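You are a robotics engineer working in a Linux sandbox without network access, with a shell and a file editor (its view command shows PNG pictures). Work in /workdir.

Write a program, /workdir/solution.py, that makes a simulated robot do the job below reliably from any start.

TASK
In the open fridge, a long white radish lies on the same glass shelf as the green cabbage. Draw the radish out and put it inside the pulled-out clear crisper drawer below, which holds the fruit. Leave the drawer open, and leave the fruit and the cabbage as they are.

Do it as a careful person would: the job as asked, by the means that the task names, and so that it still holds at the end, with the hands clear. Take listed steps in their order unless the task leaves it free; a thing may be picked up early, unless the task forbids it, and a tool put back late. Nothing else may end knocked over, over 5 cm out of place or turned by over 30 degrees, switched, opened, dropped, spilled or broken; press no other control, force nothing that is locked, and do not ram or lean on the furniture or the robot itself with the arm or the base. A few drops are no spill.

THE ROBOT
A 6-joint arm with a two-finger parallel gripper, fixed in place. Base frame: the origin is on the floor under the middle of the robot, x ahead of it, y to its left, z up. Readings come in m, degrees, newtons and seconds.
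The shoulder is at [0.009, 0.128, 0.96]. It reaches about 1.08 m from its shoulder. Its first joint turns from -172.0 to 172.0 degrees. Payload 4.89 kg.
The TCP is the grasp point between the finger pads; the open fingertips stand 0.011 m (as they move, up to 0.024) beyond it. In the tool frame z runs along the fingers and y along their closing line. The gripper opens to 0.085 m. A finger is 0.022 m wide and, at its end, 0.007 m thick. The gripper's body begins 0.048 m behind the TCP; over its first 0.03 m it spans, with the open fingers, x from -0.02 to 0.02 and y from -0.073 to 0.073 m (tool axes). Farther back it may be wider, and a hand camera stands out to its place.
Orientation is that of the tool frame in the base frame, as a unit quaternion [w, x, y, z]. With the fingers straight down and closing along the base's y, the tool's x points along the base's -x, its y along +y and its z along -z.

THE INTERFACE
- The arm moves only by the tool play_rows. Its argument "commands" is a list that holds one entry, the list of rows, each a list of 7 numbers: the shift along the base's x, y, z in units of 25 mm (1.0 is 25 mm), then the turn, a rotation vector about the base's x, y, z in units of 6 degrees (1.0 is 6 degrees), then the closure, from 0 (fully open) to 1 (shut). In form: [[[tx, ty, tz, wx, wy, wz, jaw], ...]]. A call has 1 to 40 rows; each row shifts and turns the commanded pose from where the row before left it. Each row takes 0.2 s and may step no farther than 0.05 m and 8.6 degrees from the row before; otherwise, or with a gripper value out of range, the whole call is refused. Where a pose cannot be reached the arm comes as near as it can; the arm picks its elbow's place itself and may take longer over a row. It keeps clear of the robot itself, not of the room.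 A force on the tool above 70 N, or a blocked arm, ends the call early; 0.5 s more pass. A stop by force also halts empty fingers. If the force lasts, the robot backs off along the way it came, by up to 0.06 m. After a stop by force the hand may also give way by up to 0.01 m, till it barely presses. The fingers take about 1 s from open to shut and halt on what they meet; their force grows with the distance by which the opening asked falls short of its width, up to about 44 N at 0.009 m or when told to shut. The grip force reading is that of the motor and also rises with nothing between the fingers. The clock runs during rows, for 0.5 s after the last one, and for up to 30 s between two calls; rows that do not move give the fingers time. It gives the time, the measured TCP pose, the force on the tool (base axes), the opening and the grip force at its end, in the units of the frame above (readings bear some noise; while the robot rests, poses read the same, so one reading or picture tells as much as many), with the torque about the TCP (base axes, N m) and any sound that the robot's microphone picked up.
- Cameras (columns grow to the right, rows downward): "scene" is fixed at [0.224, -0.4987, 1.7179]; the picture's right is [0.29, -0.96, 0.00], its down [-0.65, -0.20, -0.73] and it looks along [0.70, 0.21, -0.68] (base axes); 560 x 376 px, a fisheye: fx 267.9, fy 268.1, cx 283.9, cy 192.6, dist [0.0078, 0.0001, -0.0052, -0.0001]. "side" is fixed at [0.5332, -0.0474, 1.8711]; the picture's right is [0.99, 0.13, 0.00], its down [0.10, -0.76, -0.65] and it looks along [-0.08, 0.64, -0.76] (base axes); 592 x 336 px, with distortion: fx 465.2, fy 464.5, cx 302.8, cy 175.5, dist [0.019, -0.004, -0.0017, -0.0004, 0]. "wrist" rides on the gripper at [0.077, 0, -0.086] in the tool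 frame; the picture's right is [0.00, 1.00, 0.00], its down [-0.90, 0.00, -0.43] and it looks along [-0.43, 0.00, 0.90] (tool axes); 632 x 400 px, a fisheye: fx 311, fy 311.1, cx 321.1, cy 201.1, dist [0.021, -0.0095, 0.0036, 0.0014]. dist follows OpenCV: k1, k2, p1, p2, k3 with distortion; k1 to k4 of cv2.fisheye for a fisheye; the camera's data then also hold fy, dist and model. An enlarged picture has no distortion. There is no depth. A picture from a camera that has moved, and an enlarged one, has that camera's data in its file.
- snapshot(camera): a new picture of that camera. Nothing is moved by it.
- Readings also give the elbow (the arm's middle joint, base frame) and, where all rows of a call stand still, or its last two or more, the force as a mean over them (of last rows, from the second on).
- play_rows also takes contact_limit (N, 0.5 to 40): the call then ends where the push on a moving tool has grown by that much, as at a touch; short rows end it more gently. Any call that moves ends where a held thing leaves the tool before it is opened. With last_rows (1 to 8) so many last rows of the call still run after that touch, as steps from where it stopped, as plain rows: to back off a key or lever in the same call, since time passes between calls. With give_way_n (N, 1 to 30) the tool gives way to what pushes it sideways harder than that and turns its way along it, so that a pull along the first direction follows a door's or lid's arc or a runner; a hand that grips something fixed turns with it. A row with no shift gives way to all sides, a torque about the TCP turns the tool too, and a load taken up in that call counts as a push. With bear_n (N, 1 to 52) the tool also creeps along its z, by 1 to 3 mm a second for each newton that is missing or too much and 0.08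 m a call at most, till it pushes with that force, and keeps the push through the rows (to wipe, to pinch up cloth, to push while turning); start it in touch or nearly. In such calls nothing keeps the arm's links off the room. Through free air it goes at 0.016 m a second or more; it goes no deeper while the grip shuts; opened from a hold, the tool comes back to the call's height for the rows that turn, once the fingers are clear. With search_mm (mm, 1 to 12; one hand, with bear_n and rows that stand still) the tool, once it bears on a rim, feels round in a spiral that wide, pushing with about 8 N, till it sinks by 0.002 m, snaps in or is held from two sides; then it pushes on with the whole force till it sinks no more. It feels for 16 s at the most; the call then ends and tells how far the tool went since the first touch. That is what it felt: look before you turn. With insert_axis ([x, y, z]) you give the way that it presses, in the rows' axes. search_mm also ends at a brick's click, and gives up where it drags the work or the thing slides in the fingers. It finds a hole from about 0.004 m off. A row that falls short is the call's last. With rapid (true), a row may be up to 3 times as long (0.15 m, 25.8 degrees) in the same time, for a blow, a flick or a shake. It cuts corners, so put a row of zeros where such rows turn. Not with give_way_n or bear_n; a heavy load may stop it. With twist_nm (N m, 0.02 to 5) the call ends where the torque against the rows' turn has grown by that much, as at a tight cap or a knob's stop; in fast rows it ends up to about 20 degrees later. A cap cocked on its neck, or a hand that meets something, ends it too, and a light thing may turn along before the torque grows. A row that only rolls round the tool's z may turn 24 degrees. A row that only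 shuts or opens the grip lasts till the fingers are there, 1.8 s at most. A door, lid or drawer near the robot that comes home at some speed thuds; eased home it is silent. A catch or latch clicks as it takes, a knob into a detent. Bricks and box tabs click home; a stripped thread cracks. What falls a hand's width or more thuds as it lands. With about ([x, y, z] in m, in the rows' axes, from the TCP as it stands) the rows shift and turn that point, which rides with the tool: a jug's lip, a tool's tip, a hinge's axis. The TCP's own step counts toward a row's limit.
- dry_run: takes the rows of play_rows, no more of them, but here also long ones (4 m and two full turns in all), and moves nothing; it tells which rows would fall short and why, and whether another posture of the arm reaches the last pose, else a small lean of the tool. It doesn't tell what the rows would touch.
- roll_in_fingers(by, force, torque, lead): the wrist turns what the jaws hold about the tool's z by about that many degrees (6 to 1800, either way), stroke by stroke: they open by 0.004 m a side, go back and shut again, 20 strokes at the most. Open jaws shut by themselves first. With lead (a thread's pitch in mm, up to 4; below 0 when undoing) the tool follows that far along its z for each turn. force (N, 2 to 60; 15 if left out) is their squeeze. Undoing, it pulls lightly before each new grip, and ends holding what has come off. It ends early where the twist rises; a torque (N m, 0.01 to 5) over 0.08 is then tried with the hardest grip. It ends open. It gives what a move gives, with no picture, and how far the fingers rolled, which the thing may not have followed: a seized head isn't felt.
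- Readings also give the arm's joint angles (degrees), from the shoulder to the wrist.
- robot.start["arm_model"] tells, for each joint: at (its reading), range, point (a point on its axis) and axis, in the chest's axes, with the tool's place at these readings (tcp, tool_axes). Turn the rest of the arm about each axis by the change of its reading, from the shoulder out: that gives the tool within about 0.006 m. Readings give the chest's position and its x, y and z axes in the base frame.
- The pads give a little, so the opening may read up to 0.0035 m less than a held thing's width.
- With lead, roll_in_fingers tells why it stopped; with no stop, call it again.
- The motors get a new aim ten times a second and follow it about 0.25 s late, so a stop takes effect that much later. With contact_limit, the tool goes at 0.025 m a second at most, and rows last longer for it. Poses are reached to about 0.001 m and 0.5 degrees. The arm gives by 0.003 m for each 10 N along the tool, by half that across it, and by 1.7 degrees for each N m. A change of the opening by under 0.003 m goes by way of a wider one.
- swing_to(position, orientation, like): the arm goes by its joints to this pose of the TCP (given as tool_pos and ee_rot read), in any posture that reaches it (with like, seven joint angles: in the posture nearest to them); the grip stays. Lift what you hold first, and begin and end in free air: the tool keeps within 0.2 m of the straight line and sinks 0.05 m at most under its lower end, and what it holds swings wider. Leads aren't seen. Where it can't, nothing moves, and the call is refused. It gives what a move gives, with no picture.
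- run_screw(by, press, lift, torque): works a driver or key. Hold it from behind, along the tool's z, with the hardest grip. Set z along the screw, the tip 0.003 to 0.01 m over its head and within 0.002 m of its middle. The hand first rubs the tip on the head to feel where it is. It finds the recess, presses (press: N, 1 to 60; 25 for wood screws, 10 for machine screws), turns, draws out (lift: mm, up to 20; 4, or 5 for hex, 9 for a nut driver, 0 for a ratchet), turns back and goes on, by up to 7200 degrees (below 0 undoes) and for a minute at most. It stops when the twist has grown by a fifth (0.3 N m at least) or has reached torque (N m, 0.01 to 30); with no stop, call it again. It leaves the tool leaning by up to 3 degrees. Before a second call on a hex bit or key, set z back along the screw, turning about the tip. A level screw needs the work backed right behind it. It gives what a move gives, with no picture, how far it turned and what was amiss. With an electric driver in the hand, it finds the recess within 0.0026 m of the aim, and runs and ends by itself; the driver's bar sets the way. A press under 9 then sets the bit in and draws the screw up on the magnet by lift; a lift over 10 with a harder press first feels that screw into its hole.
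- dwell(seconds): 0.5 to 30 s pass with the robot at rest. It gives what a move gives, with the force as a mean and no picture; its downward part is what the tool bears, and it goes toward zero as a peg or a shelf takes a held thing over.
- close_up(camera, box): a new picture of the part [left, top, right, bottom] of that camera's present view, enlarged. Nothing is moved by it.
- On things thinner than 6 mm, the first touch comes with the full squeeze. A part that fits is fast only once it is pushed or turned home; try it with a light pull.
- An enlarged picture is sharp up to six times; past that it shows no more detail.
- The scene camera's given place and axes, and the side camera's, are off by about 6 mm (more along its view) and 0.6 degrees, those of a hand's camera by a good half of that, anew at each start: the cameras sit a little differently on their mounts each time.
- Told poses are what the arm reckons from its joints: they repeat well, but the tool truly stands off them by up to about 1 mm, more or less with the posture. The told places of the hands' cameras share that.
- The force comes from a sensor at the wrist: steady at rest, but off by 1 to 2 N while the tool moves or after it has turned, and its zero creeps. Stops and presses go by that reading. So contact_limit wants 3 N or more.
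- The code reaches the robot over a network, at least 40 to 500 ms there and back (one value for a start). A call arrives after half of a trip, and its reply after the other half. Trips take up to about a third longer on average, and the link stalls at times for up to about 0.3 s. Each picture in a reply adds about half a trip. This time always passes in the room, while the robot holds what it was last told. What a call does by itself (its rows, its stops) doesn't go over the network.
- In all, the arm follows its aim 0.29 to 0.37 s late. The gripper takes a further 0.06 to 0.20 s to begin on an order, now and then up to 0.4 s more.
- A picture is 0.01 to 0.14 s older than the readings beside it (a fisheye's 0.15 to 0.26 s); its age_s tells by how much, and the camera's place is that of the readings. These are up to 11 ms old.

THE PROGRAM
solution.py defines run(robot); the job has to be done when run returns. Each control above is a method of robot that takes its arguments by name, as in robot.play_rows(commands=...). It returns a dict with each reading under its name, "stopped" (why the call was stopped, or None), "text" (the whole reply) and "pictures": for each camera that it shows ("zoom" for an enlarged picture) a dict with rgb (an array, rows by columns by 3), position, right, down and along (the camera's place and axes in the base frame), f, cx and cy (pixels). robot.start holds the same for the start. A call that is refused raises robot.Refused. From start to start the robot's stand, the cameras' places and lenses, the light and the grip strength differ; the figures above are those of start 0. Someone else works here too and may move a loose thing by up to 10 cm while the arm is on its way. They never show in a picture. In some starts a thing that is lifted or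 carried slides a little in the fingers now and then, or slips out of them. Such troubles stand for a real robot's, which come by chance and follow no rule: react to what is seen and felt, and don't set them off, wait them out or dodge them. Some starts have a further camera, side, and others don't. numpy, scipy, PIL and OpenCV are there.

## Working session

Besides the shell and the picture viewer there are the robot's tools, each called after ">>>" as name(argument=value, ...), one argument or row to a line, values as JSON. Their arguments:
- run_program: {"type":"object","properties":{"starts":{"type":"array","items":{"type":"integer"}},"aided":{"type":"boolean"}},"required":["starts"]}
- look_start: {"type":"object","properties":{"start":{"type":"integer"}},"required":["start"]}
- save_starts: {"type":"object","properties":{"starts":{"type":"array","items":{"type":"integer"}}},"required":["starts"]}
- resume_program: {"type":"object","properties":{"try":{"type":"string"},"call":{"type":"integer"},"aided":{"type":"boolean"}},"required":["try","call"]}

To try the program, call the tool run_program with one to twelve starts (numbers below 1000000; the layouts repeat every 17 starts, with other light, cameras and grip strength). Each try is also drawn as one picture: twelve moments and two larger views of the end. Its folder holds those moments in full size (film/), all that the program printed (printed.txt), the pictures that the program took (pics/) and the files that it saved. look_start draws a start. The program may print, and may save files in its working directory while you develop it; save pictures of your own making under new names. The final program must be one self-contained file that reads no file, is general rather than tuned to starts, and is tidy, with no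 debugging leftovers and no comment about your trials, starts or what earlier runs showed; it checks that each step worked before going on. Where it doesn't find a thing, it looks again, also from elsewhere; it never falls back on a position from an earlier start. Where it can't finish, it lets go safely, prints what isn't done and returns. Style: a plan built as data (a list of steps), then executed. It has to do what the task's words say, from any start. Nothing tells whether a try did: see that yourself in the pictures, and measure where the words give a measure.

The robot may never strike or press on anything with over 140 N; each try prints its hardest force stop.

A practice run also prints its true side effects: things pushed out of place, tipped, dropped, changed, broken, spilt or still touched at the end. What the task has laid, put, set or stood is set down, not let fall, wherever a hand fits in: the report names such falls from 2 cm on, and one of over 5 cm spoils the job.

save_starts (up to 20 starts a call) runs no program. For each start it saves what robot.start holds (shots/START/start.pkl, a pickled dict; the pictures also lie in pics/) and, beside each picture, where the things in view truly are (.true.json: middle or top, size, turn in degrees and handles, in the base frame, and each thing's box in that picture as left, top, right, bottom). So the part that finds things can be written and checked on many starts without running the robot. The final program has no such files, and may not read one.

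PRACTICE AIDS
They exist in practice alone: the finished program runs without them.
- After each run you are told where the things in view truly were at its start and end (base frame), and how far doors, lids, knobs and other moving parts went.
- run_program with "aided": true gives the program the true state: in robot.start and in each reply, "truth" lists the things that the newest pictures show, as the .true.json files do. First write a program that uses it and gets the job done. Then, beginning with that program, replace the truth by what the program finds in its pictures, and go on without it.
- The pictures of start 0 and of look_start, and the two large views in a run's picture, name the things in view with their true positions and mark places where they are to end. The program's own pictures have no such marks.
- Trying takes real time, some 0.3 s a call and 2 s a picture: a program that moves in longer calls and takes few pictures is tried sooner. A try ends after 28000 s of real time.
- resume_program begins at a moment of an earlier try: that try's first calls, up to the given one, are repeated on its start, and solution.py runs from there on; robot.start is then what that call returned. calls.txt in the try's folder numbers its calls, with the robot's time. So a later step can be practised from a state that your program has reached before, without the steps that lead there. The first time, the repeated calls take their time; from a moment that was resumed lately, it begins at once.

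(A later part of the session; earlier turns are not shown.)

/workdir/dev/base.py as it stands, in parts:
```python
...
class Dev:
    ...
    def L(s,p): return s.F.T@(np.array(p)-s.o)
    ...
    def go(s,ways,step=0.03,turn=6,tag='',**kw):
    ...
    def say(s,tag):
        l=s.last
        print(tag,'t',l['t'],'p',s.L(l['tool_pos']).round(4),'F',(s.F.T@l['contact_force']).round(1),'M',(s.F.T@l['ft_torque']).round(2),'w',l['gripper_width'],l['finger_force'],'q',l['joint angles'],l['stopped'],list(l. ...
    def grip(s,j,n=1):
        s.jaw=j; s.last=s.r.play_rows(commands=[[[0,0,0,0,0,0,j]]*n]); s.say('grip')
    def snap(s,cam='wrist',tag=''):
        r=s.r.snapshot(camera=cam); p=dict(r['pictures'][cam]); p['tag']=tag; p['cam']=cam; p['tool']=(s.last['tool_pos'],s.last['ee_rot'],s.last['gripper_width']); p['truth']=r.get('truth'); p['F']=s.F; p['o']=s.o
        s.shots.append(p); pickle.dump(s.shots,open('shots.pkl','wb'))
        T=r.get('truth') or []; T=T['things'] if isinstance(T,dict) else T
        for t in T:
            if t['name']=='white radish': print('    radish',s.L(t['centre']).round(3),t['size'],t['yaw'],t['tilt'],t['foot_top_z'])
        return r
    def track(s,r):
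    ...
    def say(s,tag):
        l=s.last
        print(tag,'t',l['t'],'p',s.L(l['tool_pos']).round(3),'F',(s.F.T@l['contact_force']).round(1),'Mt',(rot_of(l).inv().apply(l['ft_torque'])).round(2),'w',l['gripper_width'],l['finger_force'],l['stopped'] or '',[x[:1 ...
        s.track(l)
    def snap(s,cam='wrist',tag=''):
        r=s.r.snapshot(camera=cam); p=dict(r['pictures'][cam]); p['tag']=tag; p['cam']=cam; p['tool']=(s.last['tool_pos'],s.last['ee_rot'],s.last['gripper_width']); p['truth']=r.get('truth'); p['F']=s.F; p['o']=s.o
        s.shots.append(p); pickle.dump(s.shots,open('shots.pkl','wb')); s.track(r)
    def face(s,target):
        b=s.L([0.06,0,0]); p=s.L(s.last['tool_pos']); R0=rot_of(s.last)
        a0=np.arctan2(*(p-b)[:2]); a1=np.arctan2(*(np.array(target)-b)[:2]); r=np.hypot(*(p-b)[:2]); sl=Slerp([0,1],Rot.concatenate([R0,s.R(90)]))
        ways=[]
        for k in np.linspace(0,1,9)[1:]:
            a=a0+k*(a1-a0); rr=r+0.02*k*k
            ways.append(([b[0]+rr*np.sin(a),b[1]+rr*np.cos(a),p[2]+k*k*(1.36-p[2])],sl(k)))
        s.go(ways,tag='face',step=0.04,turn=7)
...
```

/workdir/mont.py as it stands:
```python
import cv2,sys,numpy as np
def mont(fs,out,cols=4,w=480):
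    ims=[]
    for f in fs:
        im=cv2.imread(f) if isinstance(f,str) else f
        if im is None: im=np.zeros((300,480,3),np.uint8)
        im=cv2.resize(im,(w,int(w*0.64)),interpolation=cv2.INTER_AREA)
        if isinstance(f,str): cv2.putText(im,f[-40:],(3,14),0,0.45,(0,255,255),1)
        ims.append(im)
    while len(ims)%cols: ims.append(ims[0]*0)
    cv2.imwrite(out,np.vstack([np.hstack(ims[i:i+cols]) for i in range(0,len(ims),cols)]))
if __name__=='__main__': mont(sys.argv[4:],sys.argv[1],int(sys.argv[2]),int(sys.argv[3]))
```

>>> run_program(
  starts=[6,5],
  aided=true,
)

```text
start 6: the program ran to its end; ended at 41 s after 28 calls; force stops 0; side effects: none; picture: runs/006_start6/film.png
truly, at the start (base frame, m): white radish middle [0.726, 0.581, 1.198], turned -138.0 degrees; crisper top [0.567, 0.497, 0.989], turned -45.0 degrees; lower right door bin middle [0.574, 0.042, 1.302], turned 72.0 degrees; upper right door bin middle [0.574, 0.042, 1.507], turned 72.0 degrees; right fridge door middle [0.656, 0.045, 1.337], turned to 117.0 degrees (shut 0.0, open 125.0)
truly, at the end (base frame, m): white radish middle [0.581, 0.478, 1.026], turned 136.0 degrees; crisper top [0.567, 0.497, 0.989], turned -45.0 degrees; crisper drawer middle [0.525, 0.455, 1.049], slid to 0.25 (shut 0.0, open 0.25); glass shelf middle [0.746, 0.676, 1.367], turned -45.0 degrees; cabbage middle [0.825, 0.516, 1.245], turned -45.0 degrees; orange middle [0.488, 0.412, 1.026], turned 27.0 degrees; apple middle [0.436, 0.459, 1.021], turned -25.0 degrees; orange middle [0.537, 0.358, 1.024], turned 95.0 degrees; orange middle [0.595, 0.313, 1.023], turned 165.0 degrees; glass shelf middle [0.756, 0.686, 1.159], turned -45.0 degrees; leaf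 scrap middle [0.641, 0.453, 0.982], turned -45.0 degrees; orange middle [0.363, 0.531, 1.023], turned -45.0 degrees; glass shelf middle [0.747, 0.677, 1.495], turned -45.0 degrees; pale leaf strip middle [0.604, 0.342, 0.93], turned -45.0 degrees; lower right door bin middle [0.574, 0.042, 1.302], turned 72.0 degrees; right fridge door middle [0.656, 0.045, 1.337], turned to 117.0 degrees (shut 0.0, open 125.0)
truly, parts that move: right fridge door turns from 0 (shut) to 125 (open) degrees: 117 at the start, 117 to 117 on the way, 117 at the end; left fridge door turns from 0 (shut) to 130 (open) degrees: 128 at the start, 128 to 128 on the way, 128 at the end; crisper drawer slides from 0 (shut) to 250 (open) mm: 250 at the start, 250 to 250 on the way, 250 at the end; sealing strip turns from 0 (shut) to 90 (open) degrees: 90 at the start, 90 to 90 on the way, 90 at the end; upper freezer drawer slides from 0 (shut) to 360 (open) mm: 0 at the start, 0 to 0 on the way, 0 at the end
face t 2.4 p [-0.021 -0.178  1.36 ] F [-1.8 -0.4  1.4] Mt [ 0.21 -0.05 -0.03] w 0.0852 0.0  
look1 t 5.0 p [-0.05   0.075  1.365] F [-2.3 -1.2  2. ] Mt [ 0.25 -0.09 -0.02] w 0.0852 0.0  
look2 t 6.8 p [0.05  0.18  1.361] F [-2.5 -0.9  2. ] Mt [ 0.29 -0.01 -0.03] w 0.0852 0.0  
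look3 t 8.7 p [-0.06  0.18  1.28] F [-0.6 -0.9  1.5] Mt [-0.02 -0.04 -0.  ] w 0.0852 0.0  
pre t 10.5 p [0.046 0.269 1.26 ] F [-3.  -1.6  2.1] Mt [0.35 0.01 0.02] w 0.0852 0.1  
in t 14.3 p [0.047 0.313 1.2  ] F [0.1 0.2 0.8] Mt [-0.02  0.11 -0.  ] w 0.0852 0.1  
grip t 16.3 p [0.047 0.313 1.2  ] F [ 1.6 -2.4  0.4] Mt [-0.03  0.1  -0.  ] w 0.0712 43.0  ['mean force: [-0.25, -1.92, 0.57]']
left t 18.1 p [0.017 0.306 1.208] F [ 1.9  0.9 -4.5] Mt [0.   0.14 0.08] w 0.0708 41.9  
       white radish [0.022 0.351 1.202] -137.0 5
out t 20.2 p [-0.021  0.24   1.225] F [ 0.8 -0.  -5.6] Mt [-0.11  0.18  0.03] w 0.0704 39.6  
       white radish [-0.015  0.285  1.214] -138.0 13
dwell t 21.4 p [-0.02   0.24   1.225] F [ 0.4  0.3 -5.3] Mt [-0.14  0.16  0.01] w 0.0704 39.8  ['mean force: [0.79, 0.13, -5.49]']
turn t 26.1 p [-0.016  0.195  1.22 ] F [  5.3   0.4 -11.6] Mt [0.04 0.62 0.09] w 0.0704 39.8  
       white radish [0.028 0.191 1.207] 135.0 16
down t 29.1 p [-0.015  0.194  1.06 ] F [  5.2   0.3 -11.5] Mt [0.03 0.63 0.08] w 0.0704 39.9  
       white radish [0.029 0.189 1.047] 134.0 15
touch t 30.8 p [-0.015  0.195  1.047] F [ 0.3  0.3 -8.3] Mt [-0.01  0.45  0.03] w 0.07 39.7 stopped in row 6: the force on the tool changed by as much as was asked; the commanded pose now lies on the row's line, as far along as the tool got ["stopped in row 6: the force on the tool changed by as much as was asked; the commanded pose now lies on the row's line, as far along as the tool got"]
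       white radish [0.03  0.191 1.038] 135.0 10
dwell t 32.0 p [-0.015  0.194  1.048] F [ 0.   0.1 -7.4] Mt [-0.01  0.37  0.  ] w 0.07 38.9  ['mean force: [0.01, 0.0, -8.11]']
grip t 33.3 p [-0.015  0.195  1.048] F [ 0.1 -0.3 -0.4] Mt [-0.03 -0.01 -0.01] w 0.0852 0.1  ['mean force: [-0.28, -0.1, -1.83]']
       white radish [0.023 0.183 1.026] 136.0 9
up t 36.8 p [-0.034  0.184  1.248] F [ 0.   0.7 -0.4] Mt [0.1  0.01 0.02] w 0.0852 0.0  
       white radish [0.023 0.181 1.026] 136.0 10
check t 40.8 p [-0.001  0.15   1.31 ] F [-4.6  0.6  2.9] Mt [ 0.53  0.18 -0.06] w 0.0852 0.1

start 5: the program ran to its end; ended at 50 s after 28 calls; force stops 0; side effects: radish was dropped, not set down; white radish was let fall 18 cm into its place; picture: runs/006_start5/film.png
truly, at the start (base frame, m): white radish middle [0.55, 0.546, 1.198], turned -138.0 degrees; crisper top [0.39, 0.461, 0.989], turned -45.0 degrees; crisper drawer middle [0.349, 0.419, 1.049], slid to 0.25 (shut 0.0, open 0.25); orange middle [0.311, 0.376, 1.026], turned 27.0 degrees; apple middle [0.259, 0.424, 1.021], turned -25.0 degrees; orange middle [0.36, 0.323, 1.024], turned 95.0 degrees; orange middle [0.186, 0.495, 1.023], turned -45.0 degrees; orange middle [0.418, 0.277, 1.023], turned 165.0 degrees; leaf scrap middle [0.401, 0.416, 0.982], turned -45.0 degrees; leaf scrap middle [0.306, 0.502, 0.982], turned -45.0 degrees; leaf crumb middle [0.417, 0.499, 0.982], turned -45.0 degrees; leaf scrap middle [0.464, 0.418, 0.982], turned -45.0 degrees; cabbage middle [0.648, 0.48, 1.245], turned -45.0 degrees; lower right door bin middle [0.397, 0.007, 1.302], turned 72.0 degrees; glass shelf middle [0.579, 0.65, 1.159], turned -45.0 degrees; glass shelf middle [0.57,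 0.64, 1.367], turned -45.0 degrees
truly, at the end (base frame, m): white radish middle [0.389, 0.477, 1.026], turned 175.0 degrees; crisper top [0.394, 0.464, 0.989], turned -45.0 degrees; crisper drawer middle [0.352, 0.423, 1.049], slid to 0.2455 (shut 0.0, open 0.25); cabbage middle [0.648, 0.48, 1.245], turned -45.0 degrees; orange middle [0.314, 0.379, 1.026], turned 27.0 degrees; glass shelf middle [0.57, 0.64, 1.367], turned -45.0 degrees; apple middle [0.263, 0.427, 1.02], turned -24.0 degrees; orange middle [0.363, 0.325, 1.024], turned 95.0 degrees; leaf scrap middle [0.401, 0.416, 0.982], turned -45.0 degrees; orange middle [0.421, 0.28, 1.023], turned 165.0 degrees; glass shelf middle [0.579, 0.65, 1.159], turned -45.0 degrees; leaf scrap middle [0.464, 0.418, 0.982], turned -45.0 degrees; orange middle [0.189, 0.498, 1.023], turned -45.0 degrees; glass shelf middle [0.57, 0.641, 1.495], turned -45.0 degrees; thermostat dial middle [0.526, 0.592, 1.63], turned to -22.5 degrees (shut -112.0, open 112.0); lower right door bin middle [0.397, 0.007, 1.302], turned 72.0 degrees
truly, parts that move: crisper drawer slides from 0 (shut) to 250 (open) mm: 250 at the start, 245.5 to 250 on the way, 245.5 at the end; left fridge door turns from 0 (shut) to 130 (open) degrees: 128 at the start, 128 to 128 on the way, 128 at the end; thermostat dial turns from -112 (shut) to 112 (open) degrees: -22.5 at the start, -22.5 to -22.5 on the way, -22.5 at the end; right fridge door turns from 0 (shut) to 125 (open) degrees: 117 at the start, 117 to 117 on the way, 117 at the end; upper freezer drawer slides from 0 (shut) to 360 (open) mm: 0 at the start, 0 to 0 on the way, 0 at the end
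face t 2.5 p [-0.034  0.061  1.36 ] F [ 1.8  0.8 -1. ] Mt [-0.28  0.09 -0.02] w 0.0851 0.1  
look1 t 5.0 p [-0.051  0.075  1.365] F [ 2.1 -0.1 -0.7] Mt [-0.31 -0.08 -0.02] w 0.0851 0.0  
look2 t 7.5 p [0.05  0.181 1.36 ] F [ 1.3  0.8 -0.4] Mt [-0.18  0.07 -0.02] w 0.0851 0.0  
look3 t 10.2 p [-0.06   0.179  1.28 ] F [ 0.9 -0.2  0.9] Mt [-0.18  0.08 -0.02] w 0.0851 0.0  
pre t 12.9 p [0.046 0.27  1.261] F [ 1.2 -0.1 -0.2] Mt [-0.23 -0.04 -0.03] w 0.0851 0.1  
in t 17.5 p [0.046 0.314 1.2  ] F [0.1 0.1 0.4] Mt [-0.01  0.03 -0.01] w 0.0851 0.0  
grip t 20.2 p [0.047 0.314 1.2  ] F [-0.2 -3.2 -0.1] Mt [ 0.02 -0.02 -0.  ] w 0.0712 27.4  ['mean force: [-1.05, -1.07, 0.18]']
left t 22.1 p [0.017 0.307 1.207] F [ 1.4  0.1 -5. ] Mt [ 0.16 -0.03  0.1 ] w 0.0707 27.1  
       white radish [0.023 0.351 1.202] -138.0 4
out t 24.5 p [-0.02   0.24   1.225] F [ 0.8 -0.  -5.1] Mt [-0.01 -0.1   0.04] w 0.0704 25.4  
       white radish [-0.013  0.284  1.214] -139.0 14
dwell t 26.4 p [-0.02   0.24   1.225] F [ 0.5 -0.6 -4.5] Mt [ 0.03 -0.06  0.04] w 0.0704 26.0  ['mean force: [-0.36, -0.94, -4.61]']
turn t 30.9 p [-0.028  0.187  1.224] F [-2.4 -0.8  0.6] Mt [ 0.01 -0.23 -0.01] w 0.0 11.0 stopped in row 18: the held thing left the tool; the commanded pose is now the measured one ['stopped in row 18: the held thing left the tool; the commanded pose is now the measured one']
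       white radish [-0.012  0.193  1.026] 175.0 0
       apple [-0.066  0.068  1.02 ] -24.0 9
down t 34.6 p [-0.017  0.195  1.084] F [-6.2 -5.2 56.3] Mt [-0.34 -0.53 -0.06] w 0.0 17.3  
       white radish [-0.012  0.196  1.026] 175.0 0
       apple [-0.066  0.071  1.02 ] -24.0 9
touch t 36.0 p [-0.018  0.196  1.084] F [-1.6 -1.1  3.1] Mt [ 0.08 -0.06  0.  ] w 0.0 21.5 stopped in row 3: the force on the tool changed by as much as was asked; the commanded pose now lies on the row's line, as far along as the tool got ["stopped in row 3: the force on the tool changed by as much as was asked; the commanded pose now lies on the row's line, as far along as the tool got"]
dwell t 38.0 p [-0.018  0.196  1.084] F [-1.1 -1.2  3.5] Mt [ 0.09  0.02 -0.04] w 0.0 21.9  ['mean force: [-1.94, -0.04, 3.2]']
grip t 40.9 p [-0.018  0.196  1.084] F [ 0.1  0.6 -0.1] Mt [0.08 0.01 0.  ] w 0.0851 0.0  ['mean force: [0.24, 0.16, -0.35]']
up t 44.7 p [-0.037  0.186  1.282] F [ 0.9  0.8 -1.4] Mt [0.12 0.05 0.01] w 0.0851 0.0  
check t 49.5 p [0.    0.149 1.31 ] F [ 3.9  3.9 -3.8] Mt [-0.55  0.44 -0.  ] w 0.0851 0.1
```

```bash
cd /workdir; cat > dev/show.py <<'E'
import pickle,sys,cv2,numpy as np
sys.path.insert(0,'.')
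from mont import mont
ims=[]
for a in sys.argv[3:]:
    run,tags=a.split(':'); S=pickle.load(open(f'runs/{run}/shots.pkl','rb'))
    for t in tags.split(','):
        for p in S:
            if p['tag']==t:
                im=np.ascontiguousarray((255*(p['rgb'][...,::-1]/255)**0.75).astype('uint8')); cv2.putText(im,run+' '+t,(40,20),0,0.6,(0,255,255),1); ims.append(im)
mont(ims,'m.png',int(sys.argv[1]),int(sys.argv[2]))
E
python3 dev/show.py 3 560 006_start6:l1,in,out,turned,up,check 006_start5:l3,out,check
```

```text
(no output)
```

View /workdir/m.png

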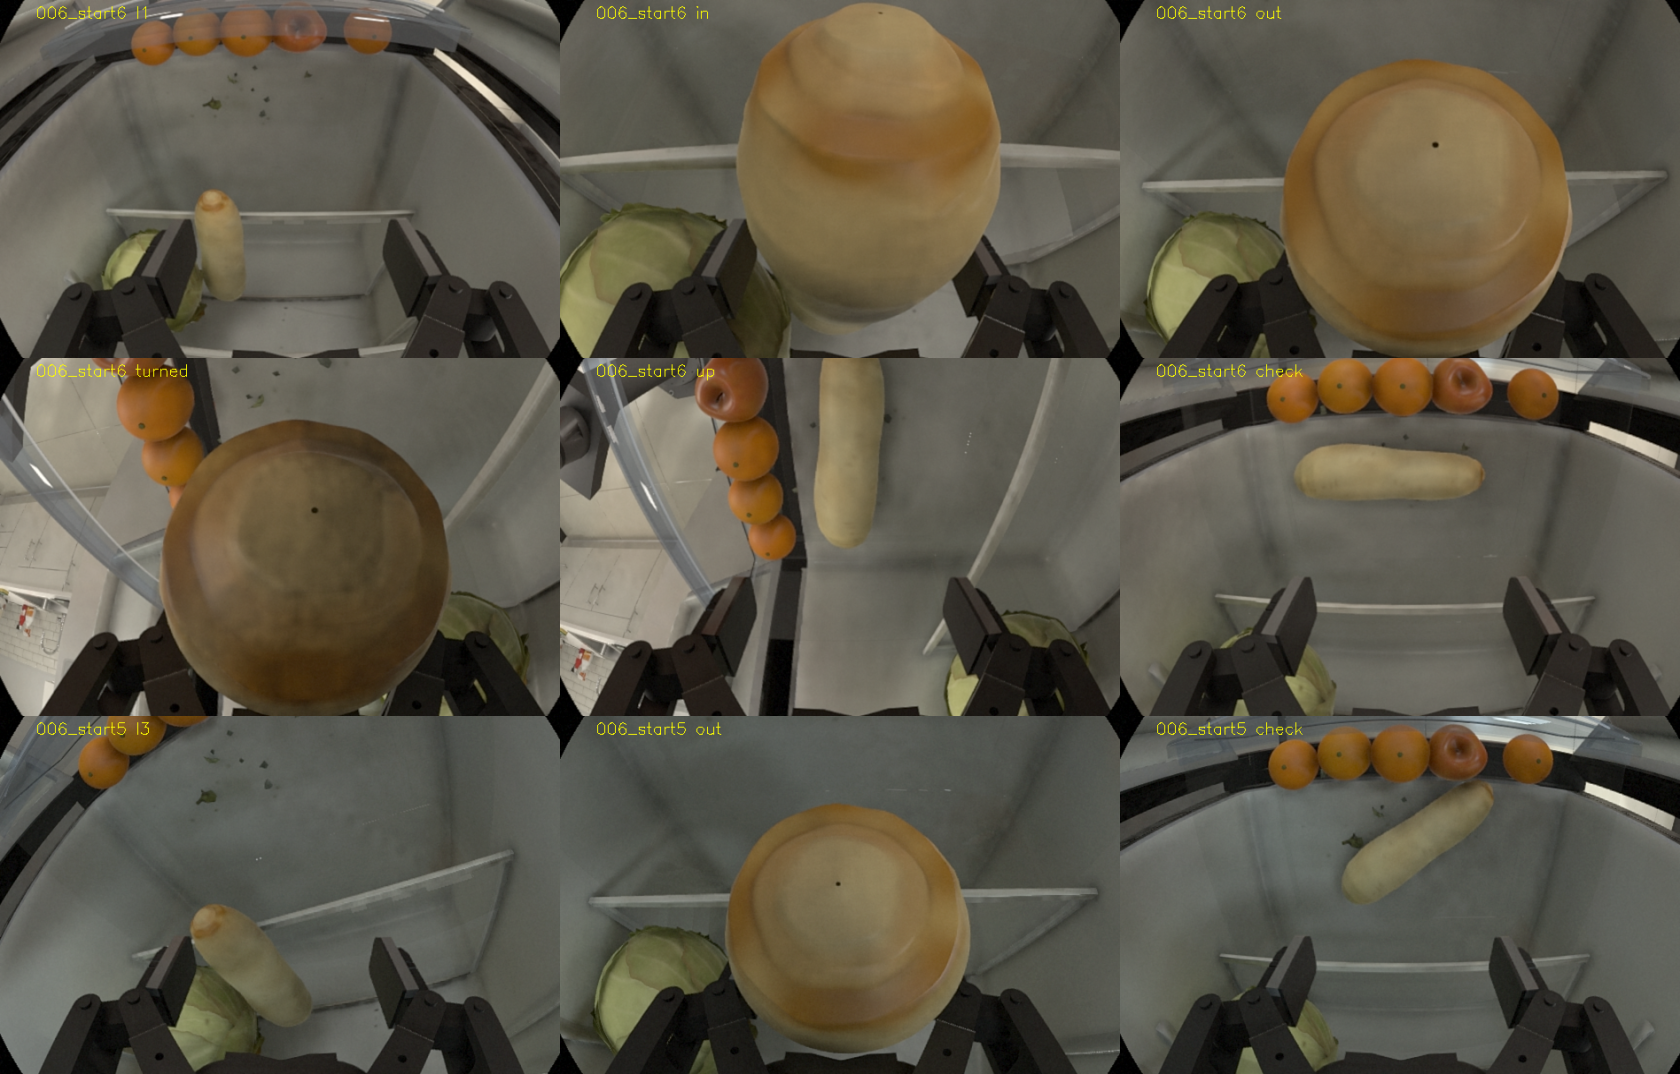

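```bash
cd /workdir; python3 - <<'E'
s=open('dev/base.py').read()
s=s.replace("""[x[:150] for x in l['text'].split('\\n') if x.split(':')[0] not in ('t',""","""[x[:150] for x in l['text'].split('\\n') if 'stopped' not in x and x.split(':')[0] not in ('t','mean force',""").replace("l['stopped'] or '',","(l['stopped'] or '')[:60],")
open('dev/base.py','w').write(s)
E
cat > dev/e4.py <<'E'
def run(robot):
    d=Dev(robot); d.track(robot.start); say=d.say
    d.say=lambda tag: d.track(d.last) if tag in('face','look1','look2','look3','pre','up','check','down') and not d.last['stopped'] else say(tag)
    d.face([-0.03,0.05,1.36]); d.snap(tag='face')
    d.go([((-0.05,0.075,1.365),d.R(72))],tag='look1'); d.snap(tag='l1')
    d.go([((0.05,0.18,1.36),d.R(75,0))],tag='look2'); d.snap(tag='l2')
    d.go([((-0.06,0.18,1.28),d.R(66,-25))],tag='look3'); d.snap(tag='l3')
    for k in range(3):
        c,yaw,_=d.K['white radish']; head=yaw+135; a=np.radians(head); ax=np.array([-np.sin(a),np.cos(a),0]); lf=np.array([-ax[1],ax[0],0])
        g=c-0.066*ax+0.004*lf; g[2]=1.197
        if g[1]>0.32 or abs(head)>30: print('FAR',c,head); d.snap(tag='far'); d.go([((0.0,0.18,1.36),d.R(75,0))],tag='look2'); d.snap(tag='far2'); return
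        R=d.R(54,head+2); z=d.F.T@R.as_matrix()[:,2]
        d.go([(g-0.075*z,R)],tag='pre'); d.snap(tag='pre')
        if np.abs(d.K['white radish'][0]-c).max()<0.003: break
    d.go([(g,R)],tag='in',contact_limit=5); d.snap(tag='in')
    d.grip(1.0,1)
    R=d.R(54,-2)
    d.go([(g+[-0.025,-0.003,0.003],R),((0.0,0.255,1.2),R)],step=0.008,tag='drag'); d.snap(tag='drag')
    d.grip(0,1); d.snap(tag='open')
    R=d.R(59,-4); g=np.array([0.004,0.309,1.194])
    d.go([(g,R)],tag='slide',contact_limit=5,step=0.005); d.snap(tag='slid')
    d.last=robot.dwell(seconds=0.5); d.say('dwell')
    d.grip(1.0,1)
    d.go([(g+[0,-0.012,0.012],R)],step=0.004,tag='lift'); d.snap(tag='lift')
    d.last=robot.dwell(seconds=0.5); d.say('dwell')
    d.go([((-0.01,0.26,1.215),d.R(59,-15)),((-0.02,0.205,1.215),d.R(59,-50)),((0.0,0.198,1.215),d.R(59,-90))],step=0.015,turn=5,tag='turn'); d.snap(tag='turned')
    if d.last['gripper_width']>0.03:
        d.go([((0.0,0.198,1.06),d.R(59,-90))],step=0.015,tag='down')
    if d.last['gripper_width']>0.03:
        d.go([((0.0,0.198,1.01),d.R(59,-90))],step=0.004,tag='touch',contact_limit=7); d.snap(tag='down')
    d.grip(0,1)
    p=d.L(d.last['tool_pos'])
    if p[2]<1.1: d.go([(p+[-0.02,0,0.07],d.R(59,-90)),(p+[-0.02,-0.01,0.2],d.R(70,-90))],step=0.015,tag='up'); d.snap(tag='up')
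    d.go([((0,0.15,1.31),d.R(85,0))],tag='check'); d.snap(tag='check')
E
cat dev/base.py dev/e4.py > solution.py
```

```text
(no output)
```

>>> run_program(
  starts=[5],
  aided=true,
)

```text
start 5: the program ran to its end; ended at 52 s after 30 calls; force stops 0; side effects: none; picture: runs/007_start5/film.png
truly, at the start (base frame, m): white radish middle [0.55, 0.546, 1.198], turned -138.0 degrees; crisper top [0.39, 0.461, 0.989], turned -45.0 degrees; crisper drawer middle [0.349, 0.419, 1.049], slid to 0.25 (shut 0.0, open 0.25); orange middle [0.311, 0.376, 1.026], turned 27.0 degrees; apple middle [0.259, 0.424, 1.021], turned -25.0 degrees; orange middle [0.36, 0.323, 1.024], turned 95.0 degrees; orange middle [0.186, 0.495, 1.023], turned -45.0 degrees; orange middle [0.418, 0.277, 1.023], turned 165.0 degrees; leaf scrap middle [0.401, 0.416, 0.982], turned -45.0 degrees; leaf scrap middle [0.306, 0.502, 0.982], turned -45.0 degrees; leaf crumb middle [0.417, 0.499, 0.982], turned -45.0 degrees; leaf scrap middle [0.464, 0.418, 0.982], turned -45.0 degrees; cabbage middle [0.648, 0.48, 1.245], turned -45.0 degrees; lower right door bin middle [0.397, 0.007, 1.302], turned 72.0 degrees; glass shelf middle [0.579, 0.65, 1.159], turned -45.0 degrees; glass shelf middle [0.57, 0.64, 1.367], turned -45.0 degrees
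truly, at the end (base frame, m): white radish middle [0.409, 0.478, 1.027], turned 151.0 degrees; crisper top [0.39, 0.461, 0.989], turned -45.0 degrees; crisper drawer middle [0.349, 0.419, 1.049], slid to 0.2499 (shut 0.0, open 0.25); cabbage middle [0.648, 0.48, 1.245], turned -45.0 degrees; glass shelf middle [0.57, 0.64, 1.367], turned -45.0 degrees; orange middle [0.311, 0.376, 1.026], turned 27.0 degrees; apple middle [0.259, 0.424, 1.021], turned -25.0 degrees; orange middle [0.36, 0.323, 1.024], turned 95.0 degrees; leaf scrap middle [0.401, 0.416, 0.982], turned -45.0 degrees; orange middle [0.418, 0.277, 1.023], turned 165.0 degrees; glass shelf middle [0.579, 0.65, 1.159], turned -45.0 degrees; glass shelf middle [0.57, 0.641, 1.495], turned -45.0 degrees; leaf scrap middle [0.464, 0.418, 0.982], turned -45.0 degrees; orange middle [0.186, 0.495, 1.023], turned -45.0 degrees; thermostat dial middle [0.526, 0.592, 1.63], turned to -22.5 degrees (shut -112.0, open 112.0); pale leaf strip middle [0.427, 0.307, 0.93], turned -45.0 degrees
truly, parts that move: crisper drawer slides from 0 (shut) to 250 (open) mm: 250 at the start, 249.9 to 250 on the way, 249.9 at the end; left fridge door turns from 0 (shut) to 130 (open) degrees: 128 at the start, 128 to 128 on the way, 128 at the end; thermostat dial turns from -112 (shut) to 112 (open) degrees: -22.5 at the start, -22.5 to -22.5 on the way, -22.5 at the end; right fridge door turns from 0 (shut) to 125 (open) degrees: 117 at the start, 117 to 117 on the way, 117 at the end
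in t 17.4 p [0.045 0.292 1.197] F [-0.  -0.1  0.4] Mt [ 0.01  0.01 -0.01] w 0.0851 0.0  
grip t 20.3 p [0.045 0.292 1.198] F [-0.5 -0.6 -0.1] Mt [ 0.07 -0.08 -0.01] w 0.0688 27.3  
drag t 23.2 p [0.    0.256 1.198] F [ 0.8  1.2 -2.6] Mt [ 0.2  -0.03  0.08] w 0.0688 27.4  
       white radish [0.011 0.321 1.198] -139.0 0
grip t 25.4 p [0.    0.255 1.199] F [-0.  -0.4  0. ] Mt [ 0.01 -0.06  0.02] w 0.0851 0.1  
slide t 29.2 p [0.004 0.309 1.195] F [-0.  -0.1 -0.1] Mt [-0.01 -0.03  0.  ] w 0.0851 0.1  
dwell t 31.1 p [0.004 0.309 1.195] F [ 0.1 -0.1 -0.2] Mt [-0.03 -0.05  0.02] w 0.0851 0.0  
grip t 33.4 p [0.005 0.308 1.196] F [ 1.3 -2.2  0.5] Mt [ 0.11  0.01 -0.01] w 0.072 28.3  
lift t 35.2 p [0.003 0.298 1.204] F [-0.1 -0.1 -8.4] Mt [-0.    0.08  0.  ] w 0.072 27.4  
       white radish [0.006 0.311 1.206] -138.0 1
dwell t 37.1 p [0.002 0.298 1.204] F [-0.4 -0.4 -8.9] Mt [0.04 0.03 0.01] w 0.072 27.0  
turn t 41.9 p [0.    0.198 1.214] F [-3.7 -1.2 -0.4] Mt [-0.14 -0.24  0.02] w 0.0739 27.7  
       white radish [0.009 0.189 1.157] 167.0 70
down t 44.9 p [0.    0.198 1.13 ] F [-3.8 -2.   2. ] Mt [-0.19 -0.33  0.01] w 0.0216 1.2 stopped in row 8: the held thing left the tool; the commande 
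       white radish [0.    0.218 1.027] 151.0 21
grip t 47.3 p [0.    0.198 1.13 ] F [-4.  -1.6  1.3] Mt [-0.14 -0.38  0.02] w 0.0851 0.1  
       white radish [0.001 0.21  1.027] 151.0 10
```

```bash
cd /workdir; cat runs/007_start5/calls.txt | tr '\n' ';'; cat > dev/e5.py <<'E'
def run(robot):
    d=Dev(robot); d.track(robot.start); d.jaw=1.0
    W=[(0.002,0.298,1.206,-4),(-0.01,0.26,1.215,-15),(-0.02,0.205,1.215,-50),(0.0,0.198,1.215,-90)]
    for a,b in zip(W,W[1:]):
        for k in (1/3,2/3,1):
            w=np.array(a)*(1-k)+np.array(b)*k
            d.go([(w[:3],d.R(59,w[3]))],step=0.015,turn=5,tag='turn%d'%w[3])
            if d.last['gripper_width']<0.03: return
        d.snap('side',tag='s')
E
cat dev/base.py dev/e5.py > solution.py; python3 dev/show.py 3 500 007_start5:slid,lift,turned
```

```text
1 2.5 s play_rows;2 3.0 s snapshot;3 5.0 s play_rows;4 5.3 s snapshot;5 7.5 s play_rows;6 7.9 s snapshot;7 10.2 s play_rows;8 10.6 s snapshot;9 12.7 s play_rows;10 13.1 s snapshot;11 17.4 s play_rows;12 17.7 s snapshot;13 20.3 s play_rows;14 23.2 s play_rows;15 23.6 s snapshot;16 25.4 s play_rows;17 25.8 s snapshot;18 29.2 s play_rows;19 29.5 s snapshot;20 31.1 s dwell;21 33.4 s play_rows;22 35.2 s play_rows;23 35.6 s snapshot;24 37.1 s dwell;25 41.9 s play_rows;26 42.3 s snapshot;27 44.9 s play_rows;28 47.3 s play_rows;29 51.5 s play_rows;30 51.9 s snapshot;
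```

View /workdir/m.png

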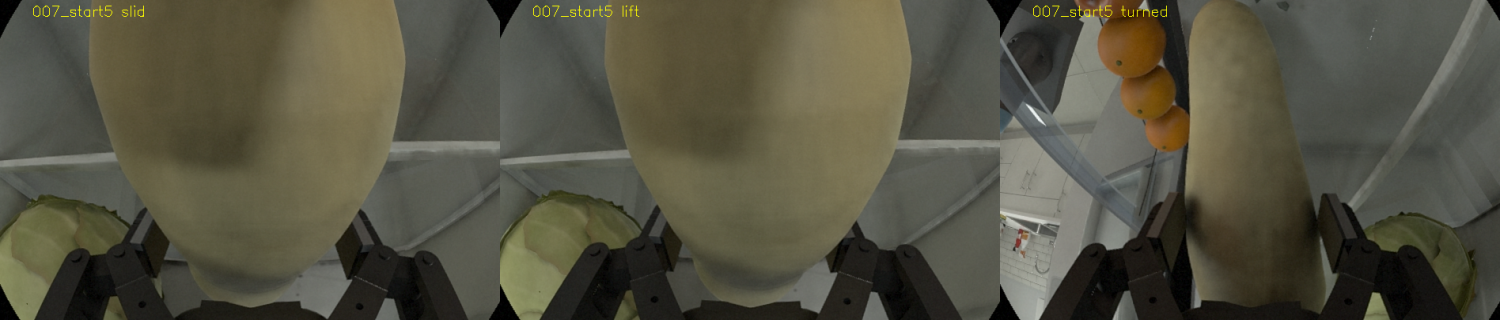

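>>> resume_program(
  try="007_start5",
  call=24,
  aided=true,
)

```text
start 5: the program ran to its end; ended at 53 s after 12 calls; force stops 0; side effects: radish is still touched; picture: runs/008_start5/film.png
truly, at the start (base frame, m): white radish middle [0.55, 0.546, 1.198], turned -138.0 degrees; crisper top [0.39, 0.461, 0.989], turned -45.0 degrees; crisper drawer middle [0.349, 0.419, 1.049], slid to 0.25 (shut 0.0, open 0.25); orange middle [0.311, 0.376, 1.026], turned 27.0 degrees; apple middle [0.259, 0.424, 1.021], turned -25.0 degrees; orange middle [0.36, 0.323, 1.024], turned 95.0 degrees; orange middle [0.186, 0.495, 1.023], turned -45.0 degrees; orange middle [0.418, 0.277, 1.023], turned 165.0 degrees; leaf scrap middle [0.401, 0.416, 0.982], turned -45.0 degrees; leaf scrap middle [0.306, 0.502, 0.982], turned -45.0 degrees; leaf crumb middle [0.417, 0.499, 0.982], turned -45.0 degrees; leaf scrap middle [0.464, 0.418, 0.982], turned -45.0 degrees; cabbage middle [0.648, 0.48, 1.245], turned -45.0 degrees; lower right door bin middle [0.397, 0.007, 1.302], turned 72.0 degrees; glass shelf middle [0.579, 0.65, 1.159], turned -45.0 degrees; glass shelf middle [0.57, 0.64, 1.367], turned -45.0 degrees
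truly, at the end (base frame, m): white radish middle [0.396, 0.462, 1.17], turned 165.0 degrees; crisper top [0.39, 0.461, 0.989], turned -45.0 degrees; crisper drawer middle [0.349, 0.419, 1.049], slid to 0.25 (shut 0.0, open 0.25); orange middle [0.311, 0.376, 1.026], turned 27.0 degrees; leaf crumb middle [0.391, 0.485, 0.982], turned -45.0 degrees; leaf crumb middle [0.417, 0.499, 0.982], turned -45.0 degrees; leaf scrap middle [0.401, 0.416, 0.982], turned -45.0 degrees; apple middle [0.259, 0.424, 1.021], turned -25.0 degrees; orange middle [0.36, 0.323, 1.024], turned 95.0 degrees; leaf scrap middle [0.464, 0.418, 0.982], turned -45.0 degrees; cabbage middle [0.648, 0.48, 1.245], turned -45.0 degrees; leaf scrap middle [0.306, 0.502, 0.982], turned -45.0 degrees; glass shelf middle [0.58, 0.65, 1.159], turned -45.0 degrees; orange middle [0.418, 0.277, 1.023], turned 165.0 degrees; glass shelf middle [0.57, 0.64, 1.367], turned -45.0 degrees; orange middle [0.186, 0.495, 1.023], turned -45.0 degrees
truly, parts that move: crisper drawer slides from 0 (shut) to 250 (open) mm: 250 at the start, 250 to 250 on the way, 250 at the end; left fridge door turns from 0 (shut) to 130 (open) degrees: 128 at the start, 128 to 128 on the way, 128 at the end; thermostat dial turns from -112 (shut) to 112 (open) degrees: -22.5 at the start, -22.5 to -22.5 on the way, -22.5 at the end
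turn-7 t 38.3 p [-0.002  0.286  1.209] F [-0.6  0.1 -8.2] Mt [0.07 0.14 0.01] w 0.072 27.0  
       white radish [0.003 0.298 1.211] -142.0 1
turn-11 t 40.2 p [-0.006  0.27   1.214] F [-0.4 -3.3 -2.3] Mt [ 0.09 -0.01  0.03] w 0.076 27.6  
       white radish [0.001 0.261 1.175] -128.0 52
turn-15 t 41.5 p [-0.01   0.262  1.213] F [-0.8 -1.2 -8.3] Mt [0.14 0.17 0.02] w 0.076 27.3  
       white radish [-0.001  0.26   1.17 ] -125.0 63
turn-26 t 43.6 p [-0.014  0.242  1.216] F [-0.7  0.4 -8. ] Mt [0.07 0.09 0.03] w 0.076 27.0  
       white radish [-0.004  0.242  1.171] -132.0 68
turn-38 t 45.1 p [-0.017  0.223  1.214] F [-1.2 -0.4 -7.8] Mt [ 0.1  -0.02  0.03] w 0.076 26.7  
       white radish [-0.008  0.221  1.17 ] -144.0 68
turn-50 t 46.8 p [-0.02   0.205  1.216] F [-1.8 -0.6 -7.9] Mt [ 0.11 -0.11  0.01] w 0.076 26.7  
       white radish [-0.012  0.201  1.171] -155.0 68
turn-63 t 49.0 p [-0.013  0.203  1.215] F [-2. -1. -7.] Mt [ 0.01 -0.1   0.02] w 0.076 26.7  
       white radish [-0.006  0.197  1.171] -169.0 68
turn-76 t 50.6 p [-0.006  0.2    1.215] F [-3.9 -1.5 -6.5] Mt [-0.03 -0.33  0.01] w 0.076 26.3  
       white radish [-0.001  0.194  1.171] 178.0 68
turn-90 t 52.1 p [-0.     0.198  1.214] F [-3.9 -1.3 -6.3] Mt [-0.15 -0.3  -0.  ] w 0.076 26.9  
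       white radish [0.004 0.19  1.17 ] 165.0 68
```

```bash
cd /workdir; cat > dev/log.py <<'E'
import builtins
def print(*a,**k):
    with open('log.txt','a') as f: builtins.print(*a,file=f,**k)
E
python3 - <<'E'
s=open('/workdir/dev/e4.py').read()
s=s.replace("    d.last=robot.dwell(seconds=0.5); d.say('dwell')\n","").replace("d.snap(tag='drag')","").replace("; d.snap(tag='lift')","").replace("; d.snap(tag='up')","")
open('/workdir/dev/e4.py','w').write(s)
E
cat dev/log.py dev/base.py dev/e4.py > solution.py
```

```text
(no output)
```

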